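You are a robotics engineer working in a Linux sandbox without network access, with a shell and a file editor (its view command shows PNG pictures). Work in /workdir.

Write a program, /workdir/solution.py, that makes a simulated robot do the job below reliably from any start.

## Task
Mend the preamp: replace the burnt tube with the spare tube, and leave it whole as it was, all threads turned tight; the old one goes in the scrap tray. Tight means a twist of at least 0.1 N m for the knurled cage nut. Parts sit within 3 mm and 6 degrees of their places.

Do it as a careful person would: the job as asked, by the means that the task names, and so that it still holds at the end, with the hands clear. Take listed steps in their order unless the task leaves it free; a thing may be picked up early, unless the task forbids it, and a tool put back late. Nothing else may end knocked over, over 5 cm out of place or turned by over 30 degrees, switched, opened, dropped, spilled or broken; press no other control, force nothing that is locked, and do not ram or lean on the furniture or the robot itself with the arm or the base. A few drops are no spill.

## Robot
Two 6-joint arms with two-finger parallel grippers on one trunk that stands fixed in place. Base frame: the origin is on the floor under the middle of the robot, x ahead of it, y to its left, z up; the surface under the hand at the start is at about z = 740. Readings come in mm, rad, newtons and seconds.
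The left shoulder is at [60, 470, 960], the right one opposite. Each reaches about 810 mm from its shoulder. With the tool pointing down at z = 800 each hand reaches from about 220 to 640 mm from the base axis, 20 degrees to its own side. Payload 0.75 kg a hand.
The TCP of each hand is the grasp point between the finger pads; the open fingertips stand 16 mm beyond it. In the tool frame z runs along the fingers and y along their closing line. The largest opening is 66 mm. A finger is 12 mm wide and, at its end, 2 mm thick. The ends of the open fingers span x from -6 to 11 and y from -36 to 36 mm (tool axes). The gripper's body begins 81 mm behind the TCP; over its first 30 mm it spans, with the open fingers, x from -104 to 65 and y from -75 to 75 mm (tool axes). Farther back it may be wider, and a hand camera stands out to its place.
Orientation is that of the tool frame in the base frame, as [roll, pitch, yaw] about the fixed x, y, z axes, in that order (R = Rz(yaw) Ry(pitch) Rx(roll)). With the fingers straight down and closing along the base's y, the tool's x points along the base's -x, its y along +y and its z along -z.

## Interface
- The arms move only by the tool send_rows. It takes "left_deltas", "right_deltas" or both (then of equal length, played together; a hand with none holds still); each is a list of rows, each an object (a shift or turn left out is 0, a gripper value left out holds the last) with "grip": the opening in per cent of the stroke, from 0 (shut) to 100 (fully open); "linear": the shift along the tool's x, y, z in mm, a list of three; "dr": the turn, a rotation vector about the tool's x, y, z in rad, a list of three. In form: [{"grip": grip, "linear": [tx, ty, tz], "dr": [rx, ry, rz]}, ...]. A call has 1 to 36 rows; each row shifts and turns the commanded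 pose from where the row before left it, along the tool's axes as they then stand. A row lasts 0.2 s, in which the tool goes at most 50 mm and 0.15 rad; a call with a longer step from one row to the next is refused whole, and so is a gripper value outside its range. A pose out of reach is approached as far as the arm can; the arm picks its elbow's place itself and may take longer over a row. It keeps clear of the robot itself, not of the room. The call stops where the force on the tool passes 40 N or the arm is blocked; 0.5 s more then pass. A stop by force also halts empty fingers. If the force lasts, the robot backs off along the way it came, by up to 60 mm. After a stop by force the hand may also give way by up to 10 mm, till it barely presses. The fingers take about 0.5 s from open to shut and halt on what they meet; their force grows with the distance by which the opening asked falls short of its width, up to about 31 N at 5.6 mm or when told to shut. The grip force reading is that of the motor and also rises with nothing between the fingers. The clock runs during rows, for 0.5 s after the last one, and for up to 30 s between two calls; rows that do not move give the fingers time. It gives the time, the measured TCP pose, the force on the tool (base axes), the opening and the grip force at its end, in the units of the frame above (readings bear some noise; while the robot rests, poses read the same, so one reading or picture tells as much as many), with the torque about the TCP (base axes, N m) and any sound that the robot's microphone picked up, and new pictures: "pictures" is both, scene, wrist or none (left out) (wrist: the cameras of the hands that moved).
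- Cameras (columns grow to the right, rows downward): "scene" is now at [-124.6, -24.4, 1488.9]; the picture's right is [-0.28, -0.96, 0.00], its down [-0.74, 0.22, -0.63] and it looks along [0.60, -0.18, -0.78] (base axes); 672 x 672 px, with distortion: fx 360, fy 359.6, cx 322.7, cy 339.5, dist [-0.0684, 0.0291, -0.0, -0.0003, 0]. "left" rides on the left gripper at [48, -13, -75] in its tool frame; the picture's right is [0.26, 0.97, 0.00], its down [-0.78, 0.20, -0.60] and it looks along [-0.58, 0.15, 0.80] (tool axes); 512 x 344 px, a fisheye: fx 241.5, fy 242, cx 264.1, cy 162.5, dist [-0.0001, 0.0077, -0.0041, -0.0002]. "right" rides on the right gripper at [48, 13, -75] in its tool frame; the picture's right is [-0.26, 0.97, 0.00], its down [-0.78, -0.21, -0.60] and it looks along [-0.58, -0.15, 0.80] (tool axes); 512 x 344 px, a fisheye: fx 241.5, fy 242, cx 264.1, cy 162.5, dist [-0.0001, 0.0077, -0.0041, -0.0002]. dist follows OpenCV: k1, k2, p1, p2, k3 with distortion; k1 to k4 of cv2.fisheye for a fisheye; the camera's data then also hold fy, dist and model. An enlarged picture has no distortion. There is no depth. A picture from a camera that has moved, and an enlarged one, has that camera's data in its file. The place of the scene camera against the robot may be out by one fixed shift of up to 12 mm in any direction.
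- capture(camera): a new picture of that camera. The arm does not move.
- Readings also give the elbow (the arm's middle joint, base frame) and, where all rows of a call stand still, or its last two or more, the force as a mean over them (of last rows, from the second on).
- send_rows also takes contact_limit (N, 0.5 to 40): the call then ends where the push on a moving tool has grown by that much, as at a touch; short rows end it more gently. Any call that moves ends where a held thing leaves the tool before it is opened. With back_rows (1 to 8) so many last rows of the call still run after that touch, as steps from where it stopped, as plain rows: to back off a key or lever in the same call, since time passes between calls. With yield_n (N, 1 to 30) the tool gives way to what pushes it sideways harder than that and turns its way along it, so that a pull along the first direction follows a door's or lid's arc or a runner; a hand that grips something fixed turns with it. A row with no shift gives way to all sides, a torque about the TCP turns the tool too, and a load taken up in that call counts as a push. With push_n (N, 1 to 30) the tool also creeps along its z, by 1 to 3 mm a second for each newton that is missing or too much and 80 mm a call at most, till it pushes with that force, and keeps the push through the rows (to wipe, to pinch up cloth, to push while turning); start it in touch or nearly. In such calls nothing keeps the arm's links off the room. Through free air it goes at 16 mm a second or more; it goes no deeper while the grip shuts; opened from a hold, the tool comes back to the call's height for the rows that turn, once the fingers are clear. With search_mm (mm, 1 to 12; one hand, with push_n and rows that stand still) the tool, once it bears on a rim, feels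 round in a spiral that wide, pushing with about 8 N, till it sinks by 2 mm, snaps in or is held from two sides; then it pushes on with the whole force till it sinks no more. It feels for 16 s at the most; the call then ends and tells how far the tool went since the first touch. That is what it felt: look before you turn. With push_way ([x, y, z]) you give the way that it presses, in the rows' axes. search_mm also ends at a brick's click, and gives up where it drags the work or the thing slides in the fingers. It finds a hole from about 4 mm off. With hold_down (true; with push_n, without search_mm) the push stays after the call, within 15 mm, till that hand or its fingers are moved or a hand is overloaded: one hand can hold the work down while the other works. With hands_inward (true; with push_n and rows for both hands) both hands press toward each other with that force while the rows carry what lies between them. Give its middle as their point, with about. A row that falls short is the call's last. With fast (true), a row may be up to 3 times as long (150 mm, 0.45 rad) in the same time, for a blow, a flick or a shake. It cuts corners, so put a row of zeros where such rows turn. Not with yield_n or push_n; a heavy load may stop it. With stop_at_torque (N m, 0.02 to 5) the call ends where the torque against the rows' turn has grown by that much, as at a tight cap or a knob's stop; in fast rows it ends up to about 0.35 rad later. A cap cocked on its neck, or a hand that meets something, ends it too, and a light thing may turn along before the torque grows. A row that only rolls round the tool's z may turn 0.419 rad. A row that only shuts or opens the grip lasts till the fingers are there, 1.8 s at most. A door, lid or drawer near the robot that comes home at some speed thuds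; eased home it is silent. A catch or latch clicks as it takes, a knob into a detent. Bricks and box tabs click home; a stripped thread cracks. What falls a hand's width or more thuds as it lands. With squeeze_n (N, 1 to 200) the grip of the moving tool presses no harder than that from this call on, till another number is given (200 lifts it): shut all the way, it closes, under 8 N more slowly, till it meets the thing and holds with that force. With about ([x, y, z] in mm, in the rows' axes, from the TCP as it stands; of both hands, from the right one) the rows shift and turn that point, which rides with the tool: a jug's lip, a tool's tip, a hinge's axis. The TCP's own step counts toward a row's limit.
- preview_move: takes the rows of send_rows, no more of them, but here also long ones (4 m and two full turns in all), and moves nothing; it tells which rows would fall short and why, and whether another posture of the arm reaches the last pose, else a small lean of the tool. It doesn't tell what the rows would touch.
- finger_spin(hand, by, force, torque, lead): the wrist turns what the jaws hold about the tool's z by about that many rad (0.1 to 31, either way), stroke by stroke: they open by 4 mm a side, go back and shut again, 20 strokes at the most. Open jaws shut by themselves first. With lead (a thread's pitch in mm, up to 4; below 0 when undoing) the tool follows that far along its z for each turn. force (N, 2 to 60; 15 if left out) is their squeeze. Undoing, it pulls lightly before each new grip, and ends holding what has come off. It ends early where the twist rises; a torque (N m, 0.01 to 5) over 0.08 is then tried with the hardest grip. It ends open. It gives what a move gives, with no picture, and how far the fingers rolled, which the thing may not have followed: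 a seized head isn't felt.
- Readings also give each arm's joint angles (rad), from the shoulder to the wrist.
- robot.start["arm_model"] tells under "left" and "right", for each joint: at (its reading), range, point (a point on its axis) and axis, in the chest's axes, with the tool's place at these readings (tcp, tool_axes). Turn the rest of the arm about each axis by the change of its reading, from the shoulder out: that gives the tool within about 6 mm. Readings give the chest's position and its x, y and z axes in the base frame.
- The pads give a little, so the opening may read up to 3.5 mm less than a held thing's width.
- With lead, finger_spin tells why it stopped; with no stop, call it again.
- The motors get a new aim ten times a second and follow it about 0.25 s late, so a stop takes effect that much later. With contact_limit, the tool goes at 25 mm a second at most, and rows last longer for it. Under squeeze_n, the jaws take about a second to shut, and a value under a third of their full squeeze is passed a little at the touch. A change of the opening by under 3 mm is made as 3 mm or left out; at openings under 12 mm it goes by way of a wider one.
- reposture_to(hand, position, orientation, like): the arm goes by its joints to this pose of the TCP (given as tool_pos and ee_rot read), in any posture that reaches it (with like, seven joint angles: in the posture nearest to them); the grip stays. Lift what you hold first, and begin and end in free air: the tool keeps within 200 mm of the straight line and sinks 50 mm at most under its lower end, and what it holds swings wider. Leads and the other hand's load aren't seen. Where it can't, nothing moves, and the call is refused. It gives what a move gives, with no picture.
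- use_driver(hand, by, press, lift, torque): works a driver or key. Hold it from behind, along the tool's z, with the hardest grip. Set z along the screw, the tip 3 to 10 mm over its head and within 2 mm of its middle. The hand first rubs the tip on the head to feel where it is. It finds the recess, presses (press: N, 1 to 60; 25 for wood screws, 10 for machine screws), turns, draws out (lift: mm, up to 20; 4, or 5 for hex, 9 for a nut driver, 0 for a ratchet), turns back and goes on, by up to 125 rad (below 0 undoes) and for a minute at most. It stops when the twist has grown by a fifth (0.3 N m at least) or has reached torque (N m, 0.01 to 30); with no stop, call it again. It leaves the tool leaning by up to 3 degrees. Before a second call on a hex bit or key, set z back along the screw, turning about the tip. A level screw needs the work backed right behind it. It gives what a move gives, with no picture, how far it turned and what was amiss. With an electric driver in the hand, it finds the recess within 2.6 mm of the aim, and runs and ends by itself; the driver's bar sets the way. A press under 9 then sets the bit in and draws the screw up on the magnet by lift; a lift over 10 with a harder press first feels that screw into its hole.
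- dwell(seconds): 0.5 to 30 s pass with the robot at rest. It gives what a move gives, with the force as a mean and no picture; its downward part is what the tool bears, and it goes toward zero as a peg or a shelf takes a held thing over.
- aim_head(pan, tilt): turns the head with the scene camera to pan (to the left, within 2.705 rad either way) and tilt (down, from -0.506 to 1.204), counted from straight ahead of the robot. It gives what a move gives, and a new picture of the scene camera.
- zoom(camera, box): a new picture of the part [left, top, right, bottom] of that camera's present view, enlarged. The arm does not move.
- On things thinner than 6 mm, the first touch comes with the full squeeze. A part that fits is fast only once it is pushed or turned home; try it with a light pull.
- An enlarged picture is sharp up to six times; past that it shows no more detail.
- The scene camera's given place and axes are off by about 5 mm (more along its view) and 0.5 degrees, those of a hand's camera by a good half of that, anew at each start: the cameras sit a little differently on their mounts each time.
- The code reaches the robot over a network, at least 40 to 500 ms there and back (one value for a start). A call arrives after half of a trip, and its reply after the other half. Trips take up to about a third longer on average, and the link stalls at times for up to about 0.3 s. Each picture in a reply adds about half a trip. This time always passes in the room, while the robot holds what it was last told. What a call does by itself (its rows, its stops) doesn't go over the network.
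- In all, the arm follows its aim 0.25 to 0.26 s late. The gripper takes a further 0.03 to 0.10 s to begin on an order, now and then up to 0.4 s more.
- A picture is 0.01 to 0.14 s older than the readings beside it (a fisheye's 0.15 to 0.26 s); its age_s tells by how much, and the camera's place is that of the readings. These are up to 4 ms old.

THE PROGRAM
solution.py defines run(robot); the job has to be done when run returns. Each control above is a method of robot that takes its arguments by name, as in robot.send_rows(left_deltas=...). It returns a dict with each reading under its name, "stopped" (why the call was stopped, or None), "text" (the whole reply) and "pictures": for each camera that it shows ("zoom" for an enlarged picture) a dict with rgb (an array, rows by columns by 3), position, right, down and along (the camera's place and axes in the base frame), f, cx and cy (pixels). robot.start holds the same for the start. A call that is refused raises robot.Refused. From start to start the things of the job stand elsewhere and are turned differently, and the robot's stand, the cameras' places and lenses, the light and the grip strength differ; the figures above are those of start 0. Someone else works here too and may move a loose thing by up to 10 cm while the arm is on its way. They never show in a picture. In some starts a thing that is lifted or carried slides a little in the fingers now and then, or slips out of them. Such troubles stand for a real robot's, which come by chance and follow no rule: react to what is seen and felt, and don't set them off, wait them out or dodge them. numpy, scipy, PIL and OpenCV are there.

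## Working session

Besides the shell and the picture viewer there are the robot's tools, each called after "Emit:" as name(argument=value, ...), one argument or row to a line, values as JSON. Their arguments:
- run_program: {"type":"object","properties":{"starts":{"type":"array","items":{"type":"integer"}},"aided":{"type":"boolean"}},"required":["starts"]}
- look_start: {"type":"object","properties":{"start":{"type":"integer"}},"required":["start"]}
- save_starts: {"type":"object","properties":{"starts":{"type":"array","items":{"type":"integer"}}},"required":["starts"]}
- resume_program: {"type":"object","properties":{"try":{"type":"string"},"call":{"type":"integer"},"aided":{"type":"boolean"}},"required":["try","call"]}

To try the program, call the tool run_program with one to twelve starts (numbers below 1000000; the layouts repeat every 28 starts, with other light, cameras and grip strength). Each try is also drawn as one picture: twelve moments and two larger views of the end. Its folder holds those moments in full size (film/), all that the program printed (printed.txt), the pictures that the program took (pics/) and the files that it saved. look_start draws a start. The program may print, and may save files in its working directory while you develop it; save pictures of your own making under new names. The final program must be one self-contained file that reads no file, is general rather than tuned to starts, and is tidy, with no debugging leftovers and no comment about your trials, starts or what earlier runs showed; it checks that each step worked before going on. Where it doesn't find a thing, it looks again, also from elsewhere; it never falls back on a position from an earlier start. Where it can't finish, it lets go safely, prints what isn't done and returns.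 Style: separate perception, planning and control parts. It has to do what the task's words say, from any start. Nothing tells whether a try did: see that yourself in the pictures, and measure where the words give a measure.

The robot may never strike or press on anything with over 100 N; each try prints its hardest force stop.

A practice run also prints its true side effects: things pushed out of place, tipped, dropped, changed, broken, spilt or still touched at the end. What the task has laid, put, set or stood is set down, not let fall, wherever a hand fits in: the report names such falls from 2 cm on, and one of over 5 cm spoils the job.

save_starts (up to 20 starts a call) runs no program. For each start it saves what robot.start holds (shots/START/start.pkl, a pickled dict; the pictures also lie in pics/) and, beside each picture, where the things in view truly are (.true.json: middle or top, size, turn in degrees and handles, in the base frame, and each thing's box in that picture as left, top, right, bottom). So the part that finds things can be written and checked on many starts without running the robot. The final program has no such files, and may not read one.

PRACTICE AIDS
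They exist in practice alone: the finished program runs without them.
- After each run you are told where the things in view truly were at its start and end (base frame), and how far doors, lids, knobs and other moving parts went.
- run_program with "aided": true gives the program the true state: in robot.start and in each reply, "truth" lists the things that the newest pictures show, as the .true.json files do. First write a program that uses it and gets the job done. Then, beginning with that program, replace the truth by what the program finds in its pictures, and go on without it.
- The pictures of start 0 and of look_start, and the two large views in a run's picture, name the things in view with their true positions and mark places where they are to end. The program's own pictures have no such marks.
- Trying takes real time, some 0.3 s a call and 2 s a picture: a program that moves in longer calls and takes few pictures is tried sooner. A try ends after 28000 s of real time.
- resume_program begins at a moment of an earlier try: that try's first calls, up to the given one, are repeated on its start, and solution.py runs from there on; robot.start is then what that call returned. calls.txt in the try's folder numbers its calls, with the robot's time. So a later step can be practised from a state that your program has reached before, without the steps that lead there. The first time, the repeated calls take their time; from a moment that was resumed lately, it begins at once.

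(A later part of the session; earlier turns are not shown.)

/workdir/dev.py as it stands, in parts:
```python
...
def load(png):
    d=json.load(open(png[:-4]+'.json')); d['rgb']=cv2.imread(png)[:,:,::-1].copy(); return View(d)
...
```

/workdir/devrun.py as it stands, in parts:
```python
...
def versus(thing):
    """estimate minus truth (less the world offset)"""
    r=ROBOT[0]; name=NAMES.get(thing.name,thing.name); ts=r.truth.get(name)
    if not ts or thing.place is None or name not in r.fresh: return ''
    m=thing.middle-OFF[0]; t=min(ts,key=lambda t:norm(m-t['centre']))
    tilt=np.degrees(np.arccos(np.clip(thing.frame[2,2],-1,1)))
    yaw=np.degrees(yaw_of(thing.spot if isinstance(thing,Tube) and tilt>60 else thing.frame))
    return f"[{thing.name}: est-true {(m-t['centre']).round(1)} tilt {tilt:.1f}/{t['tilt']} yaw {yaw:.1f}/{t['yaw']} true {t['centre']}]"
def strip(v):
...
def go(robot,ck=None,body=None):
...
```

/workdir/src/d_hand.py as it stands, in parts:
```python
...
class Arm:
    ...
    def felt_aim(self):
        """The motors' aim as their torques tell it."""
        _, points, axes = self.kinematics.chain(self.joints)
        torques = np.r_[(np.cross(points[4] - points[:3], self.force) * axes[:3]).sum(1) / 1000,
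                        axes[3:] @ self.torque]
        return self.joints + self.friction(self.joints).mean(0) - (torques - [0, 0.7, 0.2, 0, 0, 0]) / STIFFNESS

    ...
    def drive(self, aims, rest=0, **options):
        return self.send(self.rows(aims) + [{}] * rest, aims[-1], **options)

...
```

```bash
cd /workdir; cat src/c_kin.py | sed -n 1,160p; cat > solution.py <<'EOF'
import sys; sys.path.insert(0,'/workdir')
from devrun import *
def body(robot,w):
    h=w.hands[0]; L=[]
    def log(tag):
        r=w.link.reply
        L.append((tag,h.joints.copy(),h.aim.copy(),h.felt_aim(),h.force.copy(),h.torque.copy()))
        print(tag,'q',(1000*h.joints).round(1),'aim-q',(1000*(h.aim-h.joints)).round(1),'felt-aim',(1000*(h.felt_aim()-h.aim)).round(1),'F',h.force)
    for e in (0.7,):
        q=np.array([0.86,0.55,e,0.02,1.6,0.0])
        h.drive(h.arc(h.joints,q,40),rest=3); log('arrive')
        h.drive([q+ROLL*0.4,q],rest=3); log('rolled')
        for variant in (0,1):
            aim=q.copy()
            for s in [1]*8+[-1]*16+[1]*8:
                aim=aim+STRETCH*0.005*s
                h.drive([aim],rest=3); log(f'v{variant} step {1000*(aim-q)[2]:.0f}')
                if variant: h.drive([aim+ROLL*0.8,aim],rest=3); log('      rolled')
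        for k in range(4):
            h.drive([q+ROLL*a for a in np.linspace(0,2.7*(-1)**k,8)],rest=3); log('long')
            h.drive([q+ROLL*a for a in np.linspace(2.7*(-1)**k,0,8)],rest=3); log('back')
    pickle.dump(L,open('ik.pkl','wb'))
def run(robot): go(robot,None,body)
EOF
```

```text
# ======================================================================
# Planning: arm kinematics
# ======================================================================

JOINTS = [0, 1, 3, 4, 5, 6]
HAND_LENGTH = 200.0
USUAL_POSTURE = np.array([0, 0.6, 1.3, 0, 1.2, 0])
ELBOW_LEAST, ELBOW_EASY = 0.70, 0.76


class Kinematics:
    """The six moving joints of one arm, in the base frame."""

    def __init__(self, model, chest):
        self.zero = np.array(model["at"])[JOINTS]
        self.limits = np.array(model["range"])[JOINTS]
        self.points = carry(chest, np.array(model["point"])[JOINTS])
        self.axes = unit(np.array(model["axis"])[JOINTS]) @ chest[:3, :3].T
        self.tool = chest @ pose(model["tcp"], from_axes(model["tool_axes"]))
        _, points, axes = self.chain(np.zeros(6))
        upper = points[2] - points[1]
        self.shoulder, self.mirror = points[1], np.where(np.abs(axes[:, 2]) > 0.5, np.sign(axes[:, 2]), 1)
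        self.upper, self.crook, self.fore = norm(upper), np.arctan2(upper[0], upper[2]), norm(points[4] - points[2])

    def chain(self, joints):
        """The tool's pose, and each joint's point and axis."""
        turns = Rotation.from_rotvec(self.axes * (joints - self.zero)[:, None]).as_matrix()
        frame, points, axes = np.eye(4), [], []
        for turn, point, axis in zip(turns, self.points, self.axes):
            points.append(carry(frame, point))
            axes.append(frame[:3, :3] @ axis)
            frame = frame @ pose(point - turn @ point, turn)
        return frame @ self.tool, np.array(points), np.array(axes)

    def forward(self, joints):
        return self.chain(joints)[0]

    def jacobian(self, joints):
        tool, points, axes = self.chain(joints)
        return np.vstack([np.cross(axes, tool[:3, 3] - points).T, axes.T])

    def postures(self, frames):
        """The joints for many tool poses at once, elbow up; a pose out of reach gets a straight elbow."""
        wrist = frames[:, :3, 3] - HAND_LENGTH * frames[:, :3, 2] - self.shoulder
        heading = np.arctan2(wrist[:, 1], wrist[:, 0])
        cosine = ((wrist ** 2).sum(1) - self.upper ** 2 - self.fore ** 2) / (2 * self.upper * self.fore)
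        bend = np.arccos(np.clip(cosine, -1, 1))
        slant = np.arctan2(np.hypot(wrist[:, 0], wrist[:, 1]), wrist[:, 2])
        slant -= np.arctan2(self.fore * np.sin(bend), self.upper + self.fore * np.cos(bend))
        forearm = Rotation.from_euler("ZY", np.c_[heading, slant + bend]).as_matrix()
        hand = forearm.transpose(0, 2, 1) @ frames[:, :3, :3]
        return self.mirror * np.c_[heading, slant - self.crook, bend + self.crook,
                                   np.arctan2(hand[:, 1, 2], hand[:, 0, 2]), np.arccos(np.clip(hand[:, 2, 2], -1, 1)),
                                   np.arctan2(hand[:, 2, 1], -hand[:, 2, 0])]

    def skeletons(self, postures):
        """The elbows, wrists and tool poses of many postures at once."""
        heading, slant, bend, *hand = (self.mirror * postures).T
        upper = Rotation.from_euler("ZY", np.c_[heading, slant + self.crook])
        forearm = Rotation.from_euler("ZY", np.c_[heading, slant + bend])
        elbows = self.shoulder + upper.apply(self.upper * Z)
        wrists = elbows + forearm.apply(self.fore * Z)
        frames = np.tile(np.eye(4), (len(postures), 1, 1))
        frames[:, :3, :3] = (forearm * Rotation.from_euler("ZYZ", np.transpose(hand))).as_matrix()
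        frames[:, :3, 3] = wrists + HAND_LENGTH * frames[:, :3, 2]
        return elbows, wrists, frames

    def inverse(self, goal, guess):
        """The joints for a tool pose near the guess, or None where there are none."""
        joints = np.array(guess, float)
        scale = np.array([1, 1, 1, 200, 200, 200.0])
        for _ in range(60):
            tool, points, axes = self.chain(joints)
            miss = twist_between(tool, goal) * scale
            if norm(miss) < 0.005:
                return joints
            slope = np.vstack([np.cross(axes, tool[:3, 3] - points).T, axes.T]) * scale[:, None]
            step = np.linalg.solve(slope.T @ slope + 4 * np.eye(6), slope.T @ miss)
            joints = joints + step * min(1.0, 0.4 / (np.abs(step).max() + 1e-9))
            joints[2] = max(joints[2], 0.03)
        return None


class ArmModel:
    """Where the tool truly is at given motor angles: a Kalman filter on the arm's errors.

    The state holds joint offsets, sag under gravity, a shift of the arm's foot, a misfit of
    the tool on the wrist, and a local rest that fades as the arm moves.
    """

    OFFSETS, SAG, FOOT, WRIST, LOCAL = slice(0, 6), slice(6, 9), slice(9, 12), slice(12, 18), slice(18, 24)
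    LOCAL_SPREAD = np.array([0.8, 0.8, 0.9, 0.004, 0.004, 0.003])

    def __init__(self, kinematics):
        self.kinematics = kinematics
        self.state = np.zeros(24)
        self.state[self.SAG] = 0.002, 0.002, 0.01
        spread = np.r_[0.018, 0.015, 0.02, 0.04, 0.035, 0.04, 0.001, 0.002, 0.01, 10, 10, 2,
                       0.5, 0.5, 0.5, 0.005, 0.005, 0.005, self.LOCAL_SPREAD]
        self.covariance = np.diag(spread ** 2)

    def _bend(self, joints, state):
        tool, points, axes = self.kinematics.chain(joints)
        weights = ((points[1] + points[2]) / 2, 8.0), ((points[2] + points[4]) / 2, 8.0), (carry(tool, -120 * Z), 9.0)
        bend = state[self.OFFSETS].copy()
        for link, joint in enumerate((1, 2, 4)):
            moment = sum((middle - points[joint]) * weight for middle, weight in weights[link:]) / 1000
            bend[joint] += state[self.SAG][link] * (axes[joint][1] * moment[0] - axes[joint][0] * moment[1])
        return bend

    def tool(self, joints, state=None):
        state = self.state if state is None else state
        frame = self.kinematics.forward(joints + self._bend(joints, state)) @ twist_pose(state[self.WRIST], 0 * Z)
        return shifted(twist_pose(state[self.LOCAL], frame[:3, 3]) @ frame, state[self.FOOT])

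    def joints_for(self, goal):
        frame = shifted(goal, -self.state[self.FOOT])
        frame = twist_pose(-self.state[self.LOCAL], frame[:3, 3]) @ frame @ twist_pose(-self.state[self.WRIST], 0 * Z)
        joints = self.kinematics.inverse(frame, self.kinematics.postures(frame[None])[0])
        return None if joints is None else joints - self._bend(joints - self.state[self.OFFSETS], self.state)

    def postures(self, frames):
        """Rough motor angles for many tool poses."""
        postures = self.kinematics.postures(shifted(frames, -self.state[self.FOOT])) - self._bend(USUAL_POSTURE, self.state)
        postures[:, 5] = wrap(postures[:, 5])
        return postures

    def skeletons(self, postures):
        elbows, wrists, frames = self.kinematics.skeletons(postures + self._bend(USUAL_POSTURE, self.state))
        foot = self.state[self.FOOT]
        return elbows + foot, wrists + foot, shifted(frames, foot)

    def span(self, elbow):
        """Where the shoulder is, and how far the wrist is from it at this reading of the elbow."""
        points = self.kinematics.chain(np.array([0, 0, elbow + self.state[2], 0, 0, 0]))[1]
        return points[1] + self.state[self.FOOT] + self.state[self.LOCAL][:3], norm(points[4] - points[1])

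    def moved(self, distance):
        keep = np.exp(-distance / 120.0)
        self.state[self.LOCAL] *= keep
        self.covariance[self.LOCAL, :] *= keep
        self.covariance[:, self.LOCAL] *= keep
        self.covariance[self.LOCAL, self.LOCAL] += np.diag(self.LOCAL_SPREAD ** 2) * (1 - keep ** 2)

    def doubt(self, joints, pivot):
        """How the state moves the hand about pivot, and the covariance of that motion."""
        back = np.linalg.inv(self.tool(joints))
        columns = []
        for nudge in np.eye(24) * 1e-5:
            motion = self.tool(joints, self.state + nudge) @ back
            columns.append(np.r_[carry(motion, pivot) - pivot, rotvec(motion[:3, :3])] / 1e-5)
        slope = np.array(columns).T
        return slope, slope @ self.covariance @ slope.T

    def learn(self, slope, doubt, twist, covariance):
        gain = self.covariance @ slope.T @ np.linalg.inv(doubt)
        self.state += gain @ twist
        self.covariance -= gain @ (doubt - covariance) @ gain.T
```

Emit:
run_program(
  starts=[92],
)

```text
start 92: the program ran to its end; ended at 204 s after 108 calls; force stops 0; side effects: none; picture: runs/045_start92/film.png
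truly, at the start (base frame, mm): clamp bar middle [457.0, 110.0, 868.0], turned -90.0 degrees; tube cage middle [457.0, 110.0, 841.0], turned -90.0 degrees; left tube middle [457.0, 157.0, 830.0], turned -90.0 degrees; spare tube middle [368.0, 334.0, 754.0], turned 16.0 degrees; right tube middle [457.0, 63.0, 830.0], turned -90.0 degrees; knurled cage nut middle [457.0, 198.0, 881.0], turned -90.0 degrees; knurled cage nut middle [457.0, 22.0, 881.0], turned -90.0 degrees; burnt tube middle [457.0, 110.0, 830.0], turned -90.0 degrees; scrap tray top [588.0, -146.0, 744.0], turned -74.0 degrees; purple t-shirt middle [492.0, 784.0, 766.0], its own corners (two of the hem, then the upper outer ends) [[510.0, 776.0, 741.0], [476.0, 835.0, 741.0], [454.0, 871.0, 745.0], [558.0, 711.0, 741.0]], the middle of its top edge [492.0, 899.0, 741.0], 24% lying open; tube preamp middle [495.0, 110.0, 811.0], turned -90.0 degrees; scrap tray middle [588.0, -146.0, 753.0], turned -74.0 degrees
truly, at the end (base frame, mm): clamp bar middle [457.0, 110.0, 868.0], turned -90.0 degrees; tube cage middle [457.0, 110.0, 841.0], turned -90.0 degrees; left tube middle [457.0, 157.0, 830.0], turned -90.0 degrees; spare tube middle [368.0, 334.0, 754.0], turned 16.0 degrees; right tube middle [457.0, 63.0, 830.0], turned -90.0 degrees; knurled cage nut middle [457.0, 198.0, 881.0], turned -90.0 degrees; knurled cage nut middle [457.0, 22.0, 881.0], turned -90.0 degrees; burnt tube middle [457.0, 110.0, 830.0], turned -90.0 degrees; scrap tray top [588.0, -146.0, 744.0], turned -74.0 degrees; tube preamp middle [495.0, 110.0, 811.0], turned -90.0 degrees; scrap tray middle [588.0, -146.0, 753.0], turned -74.0 degrees; tube stand middle [488.0, 320.0, 749.0], turned -52.0 degrees; preamp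 leaflet middle [752.0, 198.0, 873.0], turned -96.0 degrees

LEFT 11
```

```bash
cd /workdir; cat runs/045*/log.txt | sed 's/  */ /g' | awk '{print}' | python -c "
import sys,pickle,numpy as np
np.set_printoptions(precision=1,suppress=True,linewidth=200)
L=pickle.load(open('/workdir/runs/045_start92/ik.pkl','rb'))
for tag,q,aim,felt,F,T in L: print(f'{tag:14}',(1000*q[1:3]).round(1),'aim-q',(1000*(aim-q))[[1,2,4]],'felt-aim',(1000*(felt-aim))[[1,2,4]])
"
```

```text
arrive         [540.7 734.8] aim-q [  9.3 -34.8   5. ] felt-aim [ -6.8  26.3 -12.1]
rolled         [547.3 723.9] aim-q [  2.7 -23.9   4.7] felt-aim [-6.8 12.2 -0.3]
v0 step 5      [547.4 722.9] aim-q [  0.1 -17.9   2.2] felt-aim [-5.4  7.5  2. ]
v0 step 10     [548.  721.4] aim-q [ -3.  -11.4  -0.5] felt-aim [-3.4  1.9  4.1]
v0 step 15     [547.9 723.1] aim-q [-5.4 -8.1 -0.7] felt-aim [-5.5 10.6 -5.3]
v0 step 20     [549.  722.9] aim-q [-9.  -2.9 -3.4] felt-aim [-0.9  4.3 -2.7]
v0 step 25     [549.1 723.8] aim-q [-11.6   1.2  -5.8] felt-aim [2.9 0.3 0.4]
v0 step 30     [549.2 729.7] aim-q [-14.2   0.3  -5.1] felt-aim [-1.6  2.2 -1.1]
v0 step 35     [549.2 736.6] aim-q [-16.7  -1.6  -4.6] felt-aim [-2.   4.5 -1.3]
v0 step 40     [548.9 741.9] aim-q [-18.9  -1.9  -5.4] felt-aim [-0.8  5.  -1.4]
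v0 step 35     [548.7 743.5] aim-q [-16.2  -8.5  -2.7] felt-aim [-6.   9.7 -2.6]
v0 step 30     [548.2 744.3] aim-q [-13.2 -14.3  -0.1] felt-aim [-6.7 10.7 -1. ]
v0 step 25     [548.1 744.1] aim-q [-10.6 -19.1   2.5] felt-aim [-6.7  8.8  0.1]
v0 step 20     [549.  741.6] aim-q [ -9.  -21.6   2.9] felt-aim [-11.1   9.5   1. ]
v0 step 15     [549.2 734.7] aim-q [ -6.7 -19.7   2.5] felt-aim [-5.9  7.6  1.4]
v0 step 10     [549.3 733.1] aim-q [ -4.3 -23.1   4.4] felt-aim [-4.2 11.2 -0.1]
v0 step 5      [549.6 730.7] aim-q [ -2.1 -25.7   5.6] felt-aim [-8.7 14.3 -1.4]
v0 step 0      [550.  717.4] aim-q [ -0.  -17.4   0.6] felt-aim [-3.2  6.3  2.8]
v0 step -5     [550.9 715.8] aim-q [  1.6 -20.8   3. ] felt-aim [-3.3 11.6  0.2]
v0 step -10    [556.6 705.3] aim-q [ -1.6 -15.3   0.4] felt-aim [-3.8  3.6  3.9]
v0 step -15    [557.2 703.1] aim-q [  0.3 -18.1   1.5] felt-aim [-3.1  8.4  1.7]
v0 step -20    [558.  701.5] aim-q [  2.  -21.5   4. ] felt-aim [-4.9 13.  -1.6]
v0 step -25    [560.4 696.2] aim-q [  2.1 -21.2   3.4] felt-aim [-7.1 10.   0.9]
v0 step -30    [565.4 688.3] aim-q [ -0.4 -18.3   0.8] felt-aim [-7.8  6.   3.8]
v0 step -35    [566.3 686. ] aim-q [  1.2 -21.    3.1] felt-aim [-5.1 11.3  0. ]
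v0 step -40    [569.  678.9] aim-q [  1.  -18.9   0. ] felt-aim [-5.1  7.8  3.1]
v0 step -35    [570.1 676.6] aim-q [ -2.6 -11.6  -2.5] felt-aim [-0.   2.4  6.3]
v0 step -30    [570.2 676.8] aim-q [-5.2 -6.8 -3.1] felt-aim [-1.2  7.9 -3. ]
v0 step -25    [570.6 677.1] aim-q [-8.1 -2.1 -5.9] felt-aim [2.9 2.8 0.1]
v0 step -20    [570.7 678.8] aim-q [-10.7   1.2  -7.8] felt-aim [ 3.9 -1.1  3. ]
v0 step -15    [570.6 687.6] aim-q [-13.1  -2.6  -5.3] felt-aim [-0.8  5.3 -0.9]
v0 step -10    [571.  687.9] aim-q [-16.    2.1  -7.8] felt-aim [-1.6 -1.3  2.4]
v0 step -5     [570.6 690.7] aim-q [-18.1   4.3  -8.3] felt-aim [ 3.4 -1.3  2.5]
v0 step 0      [571.1 691. ] aim-q [-21.1   9.  -11. ] felt-aim [ 2.4 -8.3  5.2]
v1 step 5      [570.6 707.1] aim-q [-23.1  -2.1  -4.9] felt-aim [-5.5  3.4 -1.5]
      rolled   [570.5 716.6] aim-q [-23.  -11.6   0.7] felt-aim [-2.3  5.7  2.9]
v1 step 10     [570.1 716.5] aim-q [-25.1  -6.5  -1.9] felt-aim [0.6 1.  4.6]
      rolled   [569.3 724.3] aim-q [-24.3 -14.3   1.8] felt-aim [-12.8  13.   -5.9]
v1 step 15     [568.6 725.8] aim-q [-26.1 -10.8  -0.5] felt-aim [-6.9  9.5 -3.5]
      rolled   [568.  727.6] aim-q [-25.5 -12.6   2.2] felt-aim [-17.    8.7  -2.7]
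v1 step 20     [567.3 728.3] aim-q [-27.3  -8.3  -0.2] felt-aim [-10.3   4.9  -1. ]
      rolled   [567.  738.2] aim-q [-27.  -18.2   2.7] felt-aim [-4.7  6.6  1.8]
v1 step 25     [566.5 737.9] aim-q [-29.  -12.9   0.4] felt-aim [-9.   9.5 -5. ]
      rolled   [565.4 740.3] aim-q [-27.9 -15.3   4.3] felt-aim [-15.6  14.9 -11.5]
v1 step 30     [564.6 742.2] aim-q [-29.6 -12.2   3.4] felt-aim [-9.1 12.4 -9.1]
      rolled   [563.1 743.5] aim-q [-28.1 -13.5   2.1] felt-aim [-8.1  9.8 -4.4]
v1 step 35     [562.9 743.5] aim-q [-30.4  -8.5  -0.6] felt-aim [-5.2  4.5 -1.3]
      rolled   [561.8 748.5] aim-q [-29.3 -13.5  -3.9] felt-aim [-7.6  1.5  7.7]
v1 step 40     [561.5 746.6] aim-q [-31.5  -6.6  -6.8] felt-aim [-5.7 -4.9  9.9]
      rolled   [560.7 750.6] aim-q [-30.7 -10.6  -0.2] felt-aim [-6.8  2.5  3.7]
v1 step 35     [560.2 750.4] aim-q [-27.7 -15.4   2.1] felt-aim [-12.4   6.8   2. ]
      rolled   [559.6 748.6] aim-q [-27.1 -13.6  -0.1] felt-aim [-7.4  3.2  3.5]
v1 step 30     [559.1 747.1] aim-q [-24.1 -17.1   0.1] felt-aim [-3.1  3.8  4. ]
      rolled   [558.5 745.2] aim-q [-23.5 -15.2   3.5] felt-aim [-6.8  9.8 -2.2]
v1 step 25     [558.1 745.1] aim-q [-20.6 -20.1   5.8] felt-aim [-13.3  14.2  -5.8]
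      rolled   [558.2 737.9] aim-q [-20.7 -12.9  -2.7] felt-aim [-2.8  5.2  1.6]
v1 step 20     [557.7 736.3] aim-q [-17.7 -16.3  -0.1] felt-aim [-8.2  2.4  3.5]
      rolled   [557.8 730.3] aim-q [-17.8 -10.3  -1.9] felt-aim [-2.3  9.3 -4.8]
v1 step 15     [557.4 731. ] aim-q [-14.9 -16.    0.7] felt-aim [-4.1 14.5 -6.6]
      rolled   [556.6 727.9] aim-q [-14.1 -12.9   2.2] felt-aim [-7.3  6.2 -1. ]
v1 step 10     [557.2 726.5] aim-q [-12.2 -16.5   4.3] felt-aim [-5.6 10.9 -3.4]
      rolled   [557.2 724.5] aim-q [-12.2 -14.5  -0.6] felt-aim [-0.2 11.9 -5.7]
v1 step 5      [557.  724.1] aim-q [ -9.5 -19.1   2.2] felt-aim [-7.5  7.5 -1.5]
      rolled   [557.1 715.8] aim-q [ -9.6 -10.8   0.6] felt-aim [-0.9 11.  -7.2]
v1 step 0      [557.7 715.9] aim-q [ -7.7 -15.9   4.2] felt-aim [ -2.5  15.5 -10. ]
      rolled   [557.8 713.7] aim-q [ -7.8 -13.7  -2.6] felt-aim [0.3 3.6 6.7]
v1 step -5     [558.1 711.9] aim-q [ -5.6 -16.9  -2. ] felt-aim [-4.2  5.7  5.8]
      rolled   [558.9 703.1] aim-q [-6.4 -8.1 -1.7] felt-aim [-0.2  6.7  0.2]
v1 step -10    [559.1 703.4] aim-q [ -4.1 -13.4   0.7] felt-aim [-8.1 10.5 -1.8]
      rolled   [559.4 706.7] aim-q [ -4.4 -16.7  -0.9] felt-aim [0.3 6.  5.9]
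v1 step -15    [559.7 705. ] aim-q [ -2.2 -20.    1.3] felt-aim [-12.7   7.7   2.3]
      rolled   [565.  689.2] aim-q [-7.5 -4.2 -3.9] felt-aim [ 0.5  6.9 -2.7]
v1 step -20    [565.3 689.6] aim-q [-5.3 -9.6 -1.4] felt-aim [-1.2 11.9 -4.5]
      rolled   [568.1 681.7] aim-q [-8.1 -1.7 -6.3] felt-aim [ 3.7  1.1 -0.4]
v1 step -25    [568.5 681.8] aim-q [-6.  -6.8 -3.5] felt-aim [-4.9  4.3 -1.5]
      rolled   [569.7 680.8] aim-q [-7.2 -5.8 -4.3] felt-aim [-1.7 -1.1  8.1]
v1 step -30    [571.5 675.2] aim-q [-6.5 -5.2 -8.5] felt-aim [ 1.2 -5.5 12.6]
      rolled   [572.2 675.5] aim-q [-7.2 -5.5 -3.4] felt-aim [ 0.5 -0.6  7.3]
v1 step -35    [572.3 675.4] aim-q [ -4.8 -10.4  -0.9] felt-aim [-7.   3.2  4.7]
      rolled   [573.7 673.8] aim-q [-6.2 -8.8 -2.3] felt-aim [ 2.2  7.6 -2.4]
v1 step -40    [574. 674.] aim-q [ -4. -14.  -0.] felt-aim [-5.4 11.8 -2.1]
      rolled   [574.6 675.5] aim-q [ -4.6 -15.5   3.8] felt-aim [-3.3 16.6 -6.4]
v1 step -35    [574.3 677. ] aim-q [ -6.8 -12.    1.7] felt-aim [-1.3 12.5 -3.6]
      rolled   [575.1 673.6] aim-q [-7.6 -8.6 -2.5] felt-aim [-1.   6.7  0.4]
v1 step -30    [575.5 673.7] aim-q [-10.5  -3.7  -4.9] felt-aim [0.3 1.2 3.5]
      rolled   [575.5 679.3] aim-q [-10.5  -9.3   0.3] felt-aim [-3.4  7.9 -1.3]
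v1 step -25    [575.1 680.7] aim-q [-12.6  -5.7  -1.7] felt-aim [-4.7  2.9  0.6]
      rolled   [575.4 685.8] aim-q [-12.9 -10.8   1.5] felt-aim [-4.6  6.7 -0.3]
v1 step -20    [575.5 686. ] aim-q [-15.5  -6.   -1.4] felt-aim [-1.4  2.2  2.9]
      rolled   [575.3 687.6] aim-q [-15.3  -7.6  -0.8] felt-aim [-5.8  9.8 -5.3]
v1 step -15    [575.3 688.1] aim-q [-17.8  -3.1  -2.1] felt-aim [-4.9  3.2 -3.4]
      rolled   [575.5 698.1] aim-q [-18.  -13.1   3. ] felt-aim [-14.2  13.4  -9.5]
v1 step -10    [574.5 700.2] aim-q [-19.5 -10.2   1.1] felt-aim [-10.9   9.9  -6.8]
      rolled   [573.9 703.3] aim-q [-18.9 -13.3  -2.5] felt-aim [-1.3 11.3 -3.5]
v1 step -5     [573.8 703.2] aim-q [-21.3  -8.2  -5. ] felt-aim [-2.3  5.3 -1.7]
      rolled   [573.7 703.3] aim-q [-21.2  -8.3   1.9] felt-aim [-3.5 10.6 -8.8]
v1 step 0      [573.2 704.8] aim-q [-23.2  -4.8  -0.2] felt-aim [-4.1  5.5 -5.6]
      rolled   [573.  706.9] aim-q [-23.   -6.9  -4.5] felt-aim [-3.9 -2.6  4.9]
long           [572.4 717.3] aim-q [-22.4 -17.3  10. ] felt-aim [ -8.5  19.5 -15.8]
back           [572.  705.4] aim-q [-22.   -5.4  -9.6] felt-aim [ 4.4 -6.2 13.7]
long           [571.2 708.7] aim-q [-21.2  -8.7   0.7] felt-aim [-3.6  7.6 -3.3]
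back           [570.7 712. ] aim-q [-20.7 -12.    2.6] felt-aim [-8.2 11.5 -9.4]
long           [570.5 717. ] aim-q [-20.5 -17.    2.6] felt-aim [-7.   6.  -1.9]
back           [570.3 712. ] aim-q [-20.3 -12.    2.5] felt-aim [-2.3 11.3 -7.9]
long           [570.1 709.5] aim-q [-20.1  -9.5   1. ] felt-aim [-8.4  5.3 -1.7]
back           [569.  713.9] aim-q [-19.  -13.9   3. ] felt-aim [-13.   12.6  -9.3]
```

```bash
cd /workdir; sed -n 560,1010p runs/044_start87/log.txt | grep -E "=====|Setback|INJECT|find_fallen|plan_carry|measure_hold|press|roll|locate|search" | sed 's/  */ /g; s/ F \[.*//; s/est-true//' | cut -c1-150 | head -150
```

```text
 #588 t963 locate True 
 #595 t972 measure_hold True open 18.6 [right nut:  [-1.9 -1.4 -0.8] tilt 2.8/179 yaw 28.1/143.0 true [561.0, -157.0, 795.0]]
INJECTED right nut 43
Setback while trying to screw the right nut tight: the right nut has been dropped on purpose.
===== recover
===== find_fallen right nut
 #613 t1002 find_fallen right nut True askew True edge False [ 102. -216. 10.] [right nut:  [-3.5 1. 3.7] tilt 90.0/180 yaw 77.2/143.0 true [561.0, -1
 #614 t1002 find_fallen right nut True askew True edge False [ 101. -216. 6.] [right nut:  [-4.6 1.2 0. ] tilt 0.0/180 yaw -0.4/143.0 true [561.0, -15
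 #616 t1002 search scrap tray True [scrap tray:  [-4. 0.3 0. ] tilt 0.0/0 yaw 127.8/-52.0 true [424.0, -205.0, 753.0]]
 #619 t1002 search right nut False [right nut:  [-4.6 1.2 0. ] tilt 0.0/180 yaw -0.4/143.0 true [561.0, -157.0, 746.0]]
===== remove right nut
 #624 t1002 search right nut False [right nut:  [-4.6 1.2 0. ] tilt 0.0/180 yaw -0.4/143.0 true [561.0, -157.0, 746.0]]
 #624 t1002 plan_carry right nut r 5.8: [ 558. -157. 758.] lean 15 az -147 camdn e1.2 r0.0 -> [320. -13. 758.] lean 15 az -150 camdn e1.5 r-0.2
 #624 t1002 plan_carry right nut r 7.0: [ 558. -157. 758.] lean 15 az -147 camdn e1.2 r0.0 -> [320. -73. 758.] lean 15 az -60 camdn e1.7 r0.4
 #629 t1029 locate_askew True [right nut:  [-2.5 -1.4 0. ] tilt 0.0/180 yaw -1.1/143.0 true [561.0, -157.0, 746.0]]
 #633 t1032 locate_askew True [right nut:  [-2.2 -1. 0. ] tilt 0.0/180 yaw -1.0/143.0 true [561.0, -157.0, 746.0]]
 #638 t1040 measure_hold True open 18.1 [right nut:  [-1.6 -0.6 1. ] tilt 2.7/180 yaw 32.5/143.0 true [561.0, -157.0, 792.0]]
 #641 t1047 measure_hold True open 18.1 [right nut:  [-0.7 0.7 0.3] tilt 1.7/178 yaw 120.2/-130.0 true [318.0, -73.0, 789.0]]
 #645 t1054 plan_carry right nut r 0.6: [321. -72. 756.] lean 0 az -180 camdn e1.5 r-0.0 -> [320. -72. 756.] lean 0 az -180 camdn e1.5 r-0.0
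 #649 t1059 locate True [right nut:  [-0.8 -0.3 0. ] tilt 0.0/180 yaw 119.7/-130.0 true [320.0, -72.0, 746.0]]
 #652 t1062 locate True [right nut:  [-0.9 -0.2 0. ] tilt 0.0/180 yaw 119.7/-130.0 true [320.0, -72.0, 746.0]]
 #660 t1073 measure_hold True open 18.9 [right nut:  [-1. 0.2 -1.1] tilt 0.2/180 yaw 63.5/-130.0 true [322.0, -71.0, 793.0]]
 #663 t1076 measure_hold True open 18.9 [right nut:  [-0.7 0.8 -1. ] tilt 0.1/180 yaw 60.0/-133.0 true [318.0, -74.0, 792.0]]
===== fasten right nut
 #669 t1084 plan_carry right nut r 0.6: [319. -74. 756.] lean 0 az -180 camdn e1.6 r-0.0 -> [320. -72. 756.] lean 0 az -180 camdn e1.5 r-0.0
 #673 t1088 locate True 
 #676 t1091 locate True 
 #681 t1098 measure_hold True open 18.6 [right nut:  [-1. -0.1 -1.2] tilt 0.3/180 yaw 59.4/-134.0 true [319.0, -73.0, 794.0]]
 #684 t1107 measure_hold True open 18.6 [right nut:  [-1.1 0.1 -0.2] tilt 8.2/172 yaw -151.5/15.0 true [457.0, -30.0, 913.0]]
 #688 t1110 measure_hold True open 18.6 [right nut:  [-1.4 -0.1 -0.7] tilt 6.4/174 yaw -151.6/15.0 true [457.0, -29.0, 894.0]]
 #698 t1123 press [-0. -0. -5.] -> 3.2 open 18.6
 #699 t1131 roll -5.59 -> -2.79 open 18.1 T -0.04 pos [455.85 -30.6 891.6 ]
 #700 t1132 press [0. 0. 3.] -> 4.4 open 18.1
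 #701 t1134 press [0. 0. 3.] -> 11.8 open 18.1
 #702 t1137 roll 5.59 -> 2.79 open 18.1 T -0.00 pos [457.41 -28.03 909.69]
 #705 t1140 measure_hold True open 18.1 [right nut:  [-1.7 -0.2 -0.9] tilt 6.9/173 yaw -151.1/28.0 true [456.0, -28.0, 896.0]]
 #715 t1153 press [-0. -0. -6.5] -> 6.6 open 18.1
 #716 t1154 press [0. 0. 3.] -> 12.2 open 18.1
 #717 t1155 roll -0.00 -> 2.80 open 18.1 T 0.03 pos [457.86 -26.82 907.33]
 #720 t1158 measure_hold True open 18.1 [right nut:  [-1.3 -0.2 -0.8] tilt 6.4/175 yaw -151.5/28.0 true [457.0, -27.0, 897.0]]
 #730 t1170 press [-0. -0. -8.] -> 6.3 open 18.6
 #731 t1171 press [0. 0. 3.] -> 10.7 open 18.1
 #732 t1172 press [0. 0. 3.] -> 12.6 open 18.1
 #733 t1174 roll -0.00 -> 2.81 open 18.1 T -0.06 pos [459.64 -28.52 913.19]
 #736 t1176 measure_hold True open 18.1 [right nut:  [-1.2 -0.2 0.7] tilt 6.1/174 yaw -150.9/29.0 true [458.0, -28.0, 898.0]]
 #740 t1186 measure_hold True open 18.1 [right nut:  [-0.7 -0. 0. ] tilt 17.3/163 yaw 90.3/-91.0 true [316.0, -45.0, 793.0]]
Setback while trying to screw the right nut tight: the thread of the right nut does not take.
===== recover
===== find_fallen right nut
 #758 t1214 find_fallen right nut False askew False edge False 
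 #762 t1222 find_fallen right nut False askew False edge False 
 #766 t1228 find_fallen right nut False askew False edge False 
 #778 t1249 find_fallen right nut False askew False edge False 
 #782 t1259 find_fallen right nut True askew False edge False [-135. -100. 6.] [right nut:  [ 1.6 -0.3 0. ] tilt 0.0/180 yaw 170.8/-91.0 true [319.0, 
 #783 t1259 find_fallen right nut False askew False edge False [-135. -100. 6.] [right nut:  [ 1.6 -0.3 0. ] tilt 0.0/180 yaw 170.8/-91.0 true [319.0,
===== fasten right nut
 #785 t1259 plan_carry right nut r 1.3: [323. -41. 756.] lean 0 az -180 camdn e1.4 r-0.0 -> [ 320. -102. 756.] lean 0 az -180 camdn e1.7 r-0.0
 #789 t1277 locate True [right nut:  [-0.5 -0.5 0. ] tilt 0.0/180 yaw 170.8/-91.0 true [319.0, -40.0, 746.0]]
 #792 t1280 locate True [right nut:  [-0.6 -0.5 0. ] tilt 0.0/180 yaw 170.8/-91.0 true [319.0, -40.0, 746.0]]
 #798 t1288 measure_hold True open 18.9 [right nut:  [-0.2 1. -1.6] tilt 0.3/179 yaw 69.9/-91.0 true [319.0, -40.0, 795.0]]
 #801 t1296 measure_hold True open 18.9 [right nut:  [-1.4 -0.5 -1.2] tilt 8.0/172 yaw -151.7/48.0 true [456.0, -30.0, 914.0]]
 #805 t1300 measure_hold True open 18.9 [right nut:  [-1.7 -1.2 -0.6] tilt 6.2/174 yaw -151.4/48.0 true [457.0, -28.0, 895.0]]
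 #811 t1308 press [-0. -0. -5.] -> 0.2 open 18.9
 #812 t1316 roll -5.60 -> -2.79 open 18.9 T -0.07 pos [456.42 -29.83 891.66]
 #813 t1317 press [0. 0. 3.] -> 5.9 open 18.9
 #814 t1319 press [0. 0. 3.] -> 15.6 open 18.9
 #815 t1323 roll 5.59 -> 2.79 open 18.9 T 0.06 pos [460.77 -26.02 917.3 ]
 #818 t1325 measure_hold True open 18.9 [right nut:  [-1.6 0.2 -0.7] tilt 6.2/175 yaw -151.5/48.0 true [458.0, -29.0, 897.0]]
 #828 t1337 press [-0. -0. -6.5] -> 0.2 open 18.9
 #829 t1345 roll -5.60 -> -2.79 open 18.1 T -0.02 pos [459.29 -33.29 895.91]
 #830 t1346 press [0. 0. 3.] -> 16.6 open 18.1
 #831 t1350 roll 5.59 -> 2.79 open 18.1 T -0.03 pos [461.33 -30.03 912.02]
 #834 t1353 measure_hold True open 18.1 [right nut:  [-1. -0.1 -0.9] tilt 18.5/161 yaw -152.0/65.0 true [456.0, -28.0, 897.0]]
 #838 t1363 measure_hold True open 18.1 [right nut:  [ 0.2 0.6 -1.3] tilt 0.8/179 yaw 60.4/-85.0 true [316.0, 47.0, 793.0]]
Setback while trying to screw the right nut tight: the thread of the right nut does not take.
===== recover
===== fasten right nut
 #848 t1380 plan_carry right nut r 2.7: [322. 49. 756.] lean 0 az -180 camdn e0.8 r-0.0 -> [320. -72. 756.] lean 0 az -180 camdn e1.5 r-0.0
 #852 t1391 locate True [right nut:  [-0.5 -0.4 0. ] tilt 0.0/180 yaw 60.1/-85.0 true [320.0, 47.0, 746.0]]
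 #855 t1394 locate True [right nut:  [-0.5 -0.5 0. ] tilt 0.0/180 yaw 60.1/-85.0 true [320.0, 47.0, 746.0]]
 #861 t1403 measure_hold True open 18.9 [right nut:  [-0.2 0. -1.7] tilt 0.2/179 yaw 116.6/-86.0 true [320.0, 50.0, 797.0]]
 #864 t1410 measure_hold True open 18.9 [right nut:  [-1.8 -0.6 -0.9] tilt 8.1/172 yaw -151.5/6.0 true [457.0, -30.0, 917.0]]
 #868 t1413 measure_hold True open 18.9 [right nut:  [-1.5 -0.4 -0.6] tilt 6.3/174 yaw -151.8/6.0 true [457.0, -28.0, 896.0]]
 #874 t1421 press [-0. -0. -5.] -> 0.2 open 18.6
 #875 t1431 roll -5.60 -> -2.79 open 18.6 T -0.04 pos [460.09 -31.34 899.48]
 #876 t1432 press [0. 0. 3.] -> 13.9 open 18.6
 #877 t1436 roll 5.59 -> 2.79 open 18.6 T 0.00 pos [462.59 -28.61 915.7 ]
 #880 t1438 measure_hold True open 18.6 [right nut:  [-1. 0.3 -1.4] tilt 5.6/174 yaw -151.2/6.0 true [454.0, -30.0, 892.0]]
 #890 t1451 press [-0. -0. -6.5] -> 8.4 open 18.6
 #891 t1452 press [0. 0. 3.] -> 2.9 open 18.6
 #892 t1454 press [0. 0. 3.] -> 13.3 open 18.6
 #893 t1455 roll -0.00 -> 2.80 open 18.6 T -0.02 pos [461.16 -25.4 907.71]
 #896 t1457 measure_hold True open 18.6 [right nut:  [-1.1 0.2 -0.6] tilt 5.6/177 yaw -151.4/4.0 true [457.0, -28.0, 896.0]]
 #901 t1463 press [-0. -0. -8.] -> 0.8 open 18.6
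 #902 t1472 roll -5.60 -> -2.79 open 18.1 T -0.04 pos [456.56 -27.95 891.47]
 #903 t1474 press [0. 0. 3.] -> 6.0 open 18.1
 #904 t1475 press [0. 0. 3.] -> 13.8 open 18.1
 #905 t1479 roll 5.58 -> 2.79 open 18.1 T 0.02 pos [459.12 -25.14 912.85]
 #908 t1482 measure_hold True open 18.1 [right nut:  [-1. -0.3 -0.1] tilt 5.6/175 yaw -151.2/-4.0 true [457.0, -28.0, 900.0]]
 #912 t1492 measure_hold True open 18.1 [right nut:  [-1.2 1.1 -0.3] tilt 0.4/179 yaw 60.2/-153.0 true [318.0, -73.0, 791.0]]
Setback while trying to screw the right nut tight: the thread of the right nut does not take.
===== recover
===== fasten right nut
 #922 t1506 plan_carry right nut r 1.1: [321. -72. 756.] lean 0 az -180 camdn e1.5 r-0.0 -> [320. 17. 756.] lean 0 az -180 camdn e1.1 r-0.0
 #926 t1516 locate True 
 #929 t1519 locate True 
 #935 t1527 measure_hold True open 18.1 [right nut:  [-0.7 0.9 -1.4] tilt 0.2/180 yaw 59.7/-155.0 true [320.0, -70.0, 795.0]]
 #938 t1536 measure_hold True open 18.1 [right nut:  [-0.9 -0.3 -1. ] tilt 8.1/172 yaw -151.8/-6.0 true [457.0, -31.0, 916.0]]
 #942 t1540 measure_hold True open 18.1 [right nut:  [-1.2 -0.5 -0.4] tilt 6.3/174 yaw -151.4/-6.0 true [455.0, -28.0, 896.0]]
 #952 t1552 press [-0. -0. -5.] -> 0.7 open 18.1
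 #953 t1560 roll -5.60 -> -2.79 open 18.1 T -0.00 pos [457.1 -29.31 891.21]
 #954 t1562 press [0. 0. 3.] -> 2.5 open 18.1
 #955 t1563 press [0. 0. 3.] -> 0.7 open 18.1
 #956 t1564 press [0. 0. 4.5] -> 2.5 open 18.1
 #957 t1566 press [0. 0. 4.5] -> 19.8 open 18.1
 #958 t1570 roll 5.60 -> 2.78 open 18.1 T 0.03 pos [461.98 -22.31 919.39]
 #961 t1572 measure_hold True open 18.1 [right nut:  [-1.3 -0.5 -0. ] tilt 5.1/176 yaw -151.3/-6.0 true [455.0, -29.0, 892.0]]
 #971 t1585 press [-0. -0. -6.5] -> 6.1 open 18.1
 #972 t1586 press [0. 0. 3.] -> 5.9 open 18.1
 #973 t1588 press [0. 0. 3.] -> 16.7 open 18.1
 #974 t1589 roll 0.00 -> 2.80 open 18.1 T -0.00 pos [461.18 -24.18 914.18]
 #977 t1591 measure_hold True open 18.1 [right nut:  [-1. -0.8 -0.9] tilt 4.8/177 yaw -151.4/-7.0 true [456.0, -29.0, 895.0]]
 #987 t1603 press [-0. -0. -8.] -> 2.7 open 18.1
 #988 t1609 roll -5.59 -> -2.78 open 18.1 T -0.00 pos [456.43 -29.01 891.24]
 #989 t1611 press [0. 0. 3.] -> 12.6 open 18.1
 #990 t1614 roll 5.58 -> 2.79 open 18.1 T 0.01 pos [458.19 -27.3 904.11]
 #993 t1617 measure_hold True open 18.1 [right nut:  [-1. 0.1 -0.3] tilt 4.3/177 yaw -151.0/-6.0 true [455.0, -28.0, 896.0]]
 #1003 t1629 press [-0. -0. -8.] -> 3.6 open 18.1
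 #1004 t1630 press [0. 0. 3.] -> 8.9 open 18.1
 #1005 t1632 press [0. 0. 3.] -> 7.6 open 18.1
 #1006 t1633 roll -0.00 -> 2.80 open 18.1 T -0.02 pos [457.66 -28.56 904.57]
 #1010 t1646 measure_hold True open 18.1 [right nut:  [-0.5 0.3 -1.1] tilt 0.8/179 yaw -60.1/85.0 true [315.0, 16.0, 787.0]]
Setback while trying to screw the right nut tight: the thread of the right nut does not take.
===== recover
===== fasten right nut
 #1020 t1662 plan_carry right nut l 31.2: [320. 24. 755.] lean 30 az 86 camup e1.7 r0.9 -> [410. 426. 760.] lean 49 az -90 camdn e1.9 r-0.8
 #1020 t1662 plan_carry right nut l 61.9: [320. 17. 756.] lean 0 az -180 camdn e1.3 r0.0 -> [410. 255. 756.] lean 0 az -180 camdn e1.8 r0.0
 #1024 t1683 locate True 
 #1027 t1686 locate True 
 #1032 t1693 measure_hold True open 18.1 [right nut:  [-0.3 -0.9 -0.5] tilt 0.2/180 yaw 86.4/85.0 true [318.0, 17.0, 792.0]]
 #1035 t1701 measure_hold True open 18.1 [right nut:  [ 2.2 -2.3 0.7] tilt 78.1/102 yaw 91.9/83.0 true [407.0, 435.0, 795.0]]
===== find_fallen right nut
 #1050 t1723 find_fallen right nut True askew False edge False [-47. 371. 6.] [right nut:  [ 0.8 -0.6 -4. ] tilt 0.0/90 yaw -0.5/0.0 true [411.0, 432.
 #1051 t1723 find_fallen right nut False askew False edge False [-47. 371. 6.] [right nut:  [ 0.8 -0.6 -4. ] tilt 0.0/90 yaw -0.5/0.0 true [411.0, 432
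 #1053 t1723 plan_carry NONE
 #1053 t1723 plan_carry right nut l 3.0: [414. 431. 756.] lean 0 az -180 camdn e2.1 r0.0 -> [320. -13. 756.] lean 0 az -180 camdn e1.1 r0.0
 #1057 t1734 locate False [right nut:  [ 0.8 -0.6 -4. ] tilt 0.0/90 yaw -0.5/0.0 true [411.0, 432.0, 750.0]]
Setback while trying to screw the right nut tight: the right nut is not where it was.
===== leave
```

```bash
cd /workdir; sed -n 398,460p runs/044_start86/log.txt | sed 's/  */ /g; s/ F \[.*//; s/est-true//' | cut -c1-170 | head -70; sed -n 556,600p runs/044_start86/log.txt | grep -v "fit#" | sed 's/  */ /g; s/ F \[.*//; s/est-true//' | cut -c1-170 | head -40
```

```text
 fit#430 fitted n=205 s=0.78 [0.2 0.1 0. ] [ 0. -0.6 0.2]
 #430 t735 measure_hold True open 22.8 
 #431 t736 glide True miss [0.8 0.8 0.1] [ 0.2 -0.1 0.2]
INJECTED clamp bar 40
Setback while trying to fit the clamp bar: the clamp bar has been dropped on purpose.
===== recover
CHECKPOINT 433 call 433 t 739.3
 #435 t744 go left [ 250. 550. 1080.] miss [ 0.5 0.9 -0.8] [-0. 0.1 0. ] q [-0.38 -0.49 1.97 -0.05 1.7 -0.43]
 fit#439 find_preamp n=942 s=0.68 [ 0.8 -2.3 -0.2] [-0. -0.1 0.1]
 #439 t746 find_preamp True [468.89 61.67 740. ] yaw 0.06 offset [11.34 1.54 0. ] fix [ 2.3 -3.3 12.2] [ 0.2 0.2 -0. ]
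===== find_fallen clamp bar
 #442 t751 go left [ 373. 534. 1019.] miss [1.3 0.6 0.6] [ 0.2 -0.3 -0.2] q [-0.18 -0.12 1.84 -0.05 1.46 -0.23]
 #446 t758 go left [ 288. 592. 1010.] miss [-1.2 -0.7 -1.7] [-0.7 0.1 0.4] q [-0.71 -0.13 1.94 0.26 1.66 0.77]
 #448 pose_of_fallen ['0.96/75', '0.65/107', '0.63/114']
 #448 t759 find_fallen clamp bar True askew True edge True [-87. 481. 59.] 
 fit#450 lay_by_picture n=161 s=0.82 [3.5 1.9 0.6] [-0.2 -0.1 0.7]
 #450 t759 search cage True 
===== remove clamp bar
CHECKPOINT 450 call 450 t 759.2
 fit#452 lay_by_picture n=161 s=0.82 [3.5 1.9 0.6] [-0.2 -0.1 0.7]
 #452 t759 search cage True 
 #452 t759 plan_carry clamp bar l 7.8: [391. 545. 814.] lean 36 az 19 camup e1.6 r-0.0 -> [501. 355. 765.] lean 43 az 90 camup e1.7 r0.9
 #454 t769 go left [391. 545. 869.] miss [1.4 1.5 0.4] [ 0.6 -0.2 -0.2] q [-0.23 0.52 1.61 0.01 1.67 0.78]
 fit#456 register n=0 s=0.00 [0. 0. 0.] [0. 0. 0.]
 fit#456 register n=0 s=0.00 [0. 0. 0.] [0. 0. 0.]
 fit#457 fit_loose n=33 s=0.04 [-0.7 0.5 0.1] [-0.4 -0.2 -1. ]
 #457 t771 fit_loose 0.04/33 [-0.7 0.5 0.1] [-0.4 -0.2 -1. ]
 fit#457 fit_loose n=80 s=0.08 [-2.1 1.1 0.4] [-0.3 -0.9 1.2]
 #457 t771 fit_loose 0.08/80 [-2.1 1.1 0.4] [-0.3 -0.9 1.2]
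 #457 t771 locate_askew False 
Setback while trying to take the clamp bar off: the clamp bar is not where it was.
===== recover
CHECKPOINT 457 call 457 t 770.6
 #458 t775 go left [ 250. 550. 1080.] miss [-1.4 0.5 0.1] [-0.3 0.2 -0.1] q [-0.37 -0.49 1.97 -0.05 1.7 -0.43]
 fit#462 find_preamp n=941 s=0.69 [ 0.9 -2.3 0. ] [-0. -0. 0.1]
 #462 t777 find_preamp True [468.87 61.66 740. ] yaw 0.05 offset [11.34 1.54 0. ] fix [ 2.5 -3.5 12.3] [ 0.3 0.2 -0. ]
===== find_fallen clamp bar
 #465 t783 go left [ 377. 554. 1019.] miss [ 1. 1.2 -0.1] [ 0.3 0. -0.1] q [-0.24 -0.09 1.81 -0.04 1.46 -0.29]
 #469 t789 go left [ 292. 612. 1010.] miss [-1.4 -1.2 1.1] [-0.1 -0.1 0.2] q [-0.75 -0.07 1.89 0.26 1.68 0.74]
 #471 pose_of_fallen None
 #471 t790 find_fallen clamp bar False askew False edge False 
 #473 t796 go left [ 385. 661. 1010.] miss [0.3 0.4 1.3] [-0. -0.3 0. ] q [-0.74 0.05 1.74 0.4 1.4 1.47]
 #475 pose_of_fallen ['0.59/114', '0.26/87', '0.69/93', '0.18/123']
 #475 t797 find_fallen clamp bar True askew True edge False [-103. 460. 78.] 
 fit#477 lay_by_picture n=161 s=0.82 [3.5 1.9 0.6] [-0.2 -0.1 0.7]
 #477 t797 search cage True 
===== remove clamp bar
CHECKPOINT 477 call 477 t 797.1
 fit#479 lay_by_picture n=161 s=0.82 [3.5 1.9 0.6] [-0.2 -0.1 0.7]
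 #479 t797 search cage True 
 #479 t797 plan_carry clamp bar l 4.3: [360. 533. 819.] lean 72 az 121 camup e2.2 r1.1 -> [531. 313. 757.] lean 10 az 150 camdn e1.6 r0.0
 #481 t809 go left [360. 533. 874.] miss [-0.8 -2. 0.1] [-0.2 0. -0.1] q [-0.82 0.44 2.27 1.11 1.46 -0.09]
 fit#483 register n=89 s=0.87 [-6.9 3.8 -8.5] [ 0.8 0. -2.4]
 fit#484 fit_loose n=197 s=0.11 [-1.1 -1.7 -0. ] [-3. 2.8 0.1]
 #484 t810 fit_loose 0.11/197 [-1.1 -1.7 -0. ] [-3. 2.8 0.1]
 fit#484 fit_loose n=187 s=0.12 [ 1.5 1.7 -0.3] [ 1.4 -1.4 -0.2]
 #484 t810 fit_loose 0.12/187 [ 1.5 1.7 -0.3] [ 1.4 -1.4 -0.2]
 #484 t810 locate_askew False 
Setback while trying to take the clamp bar off: the clamp bar is not where it was.
===== recover
CHECKPOINT 484 call 484 t 810.5
 #485 t816 go left [ 250. 550. 1080.] miss [ 0.8 0.2 -0.7] [-0.1 0. 0.2] q [-0.38 -0.5 1.98 -0.05 1.7 -0.44]
 fit#489 find_preamp n=941 s=0.69 [ 0.9 -2.3 -0. ] [ 0. -0. 0.]
 #576 t942 fit_loose 0.04/56 [-2.9 1.5 0.6] [ 1.6 -1.6 4.7]
 #576 t942 fit_loose 0.10/47 [-0.9 -0.9 -0.3] [-1.7 1.1 1.1]
 #576 t942 locate_askew False 
Setback while trying to take the clamp bar off: the clamp bar is not where it was.
===== recover
CHECKPOINT 576 call 576 t 942.2
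 #577 t946 go left [ 250. 550. 1080.] miss [ 0. 0.7 -1.3] [-0.3 -0.2 0. ] q [-0.37 -0.5 1.97 -0.06 1.71 -0.43]
 #581 t949 find_preamp True [468.34 61.47 740. ] yaw 0.05 offset [11.34 1.54 0. ] fix [ 2.5 -3.3 11.9] [ 0.2 0.2 -0. ]
===== find_fallen clamp bar
 #584 t954 go left [ 364. 533. 1019.] miss [1.5 1. 0.3] [0.2 0.2 0. ] q [-0.18 -0.16 1.88 -0.04 1.45 -0.24]
 #588 t961 go left [ 279. 591. 1010.] miss [-2. 0.1 -3.1] [-0.7 0.6 0.1] q [-0.73 -0.17 1.98 0.26 1.66 0.76]
 #590 pose_of_fallen ['0.89/230', '0.88/307', '0.82/220']
 #590 t962 find_fallen clamp bar True askew False edge False [-85. 455. 4.] 
 #592 t962 search cage True 
===== fit clamp bar
CHECKPOINT 592 call 592 t 962.0
 #594 t962 search cage True 
 #594 t962 plan_carry clamp bar l 0.2: [385. 520. 756.] lean 20 az 61 camup e2.0 r0.3 -> [468. 67. 879.] lean 20 az 90 camup e1.2 r0.3
 #596 t972 go left [385. 520. 811.] miss [0.5 0.9 1.4] [ 0.3 -0.3 -0.3] q [-0.28 0.39 2. 0.24 1.07 0.56]
 #598 t973 locate True 
 #599 t975 glide True miss [0.7 1. 1.1] [ 0.2 -0.2 -0. ]
 #601 t976 locate True 
 #602 t979 glide True miss [-0.5 0.6 0.5] [ 0. -0.2 0.1]
 #602 t979 settle [-0.5 0.6 0.5] [ 0. -0.2 0.1]
 #603 t980 clasp open 22.8 sq 33.1 
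 #604 t982 glide True miss [-0.4 -0.9 0.6] [-0. 0.1 0.1]
 #606 t984 measure_hold True open 22.8 
 #607 t991 go left [468. 66. 923.] miss [1.3 0.6 1.7] [-0.1 -0. 0.3] q [0.71 0.66 1.07 0.25 1.24 2.14]
 #609 t992 measure_hold True open 22.8 
 #611 t995 glide True miss [0.1 0.2 0.3] [-0.2 0.2 0. ]
 #613 t996 measure_hold True open 22.8 
 #614 t996 settle [ 0.3 0.3 -1. ] [-0.1 0.2 0.1]
```

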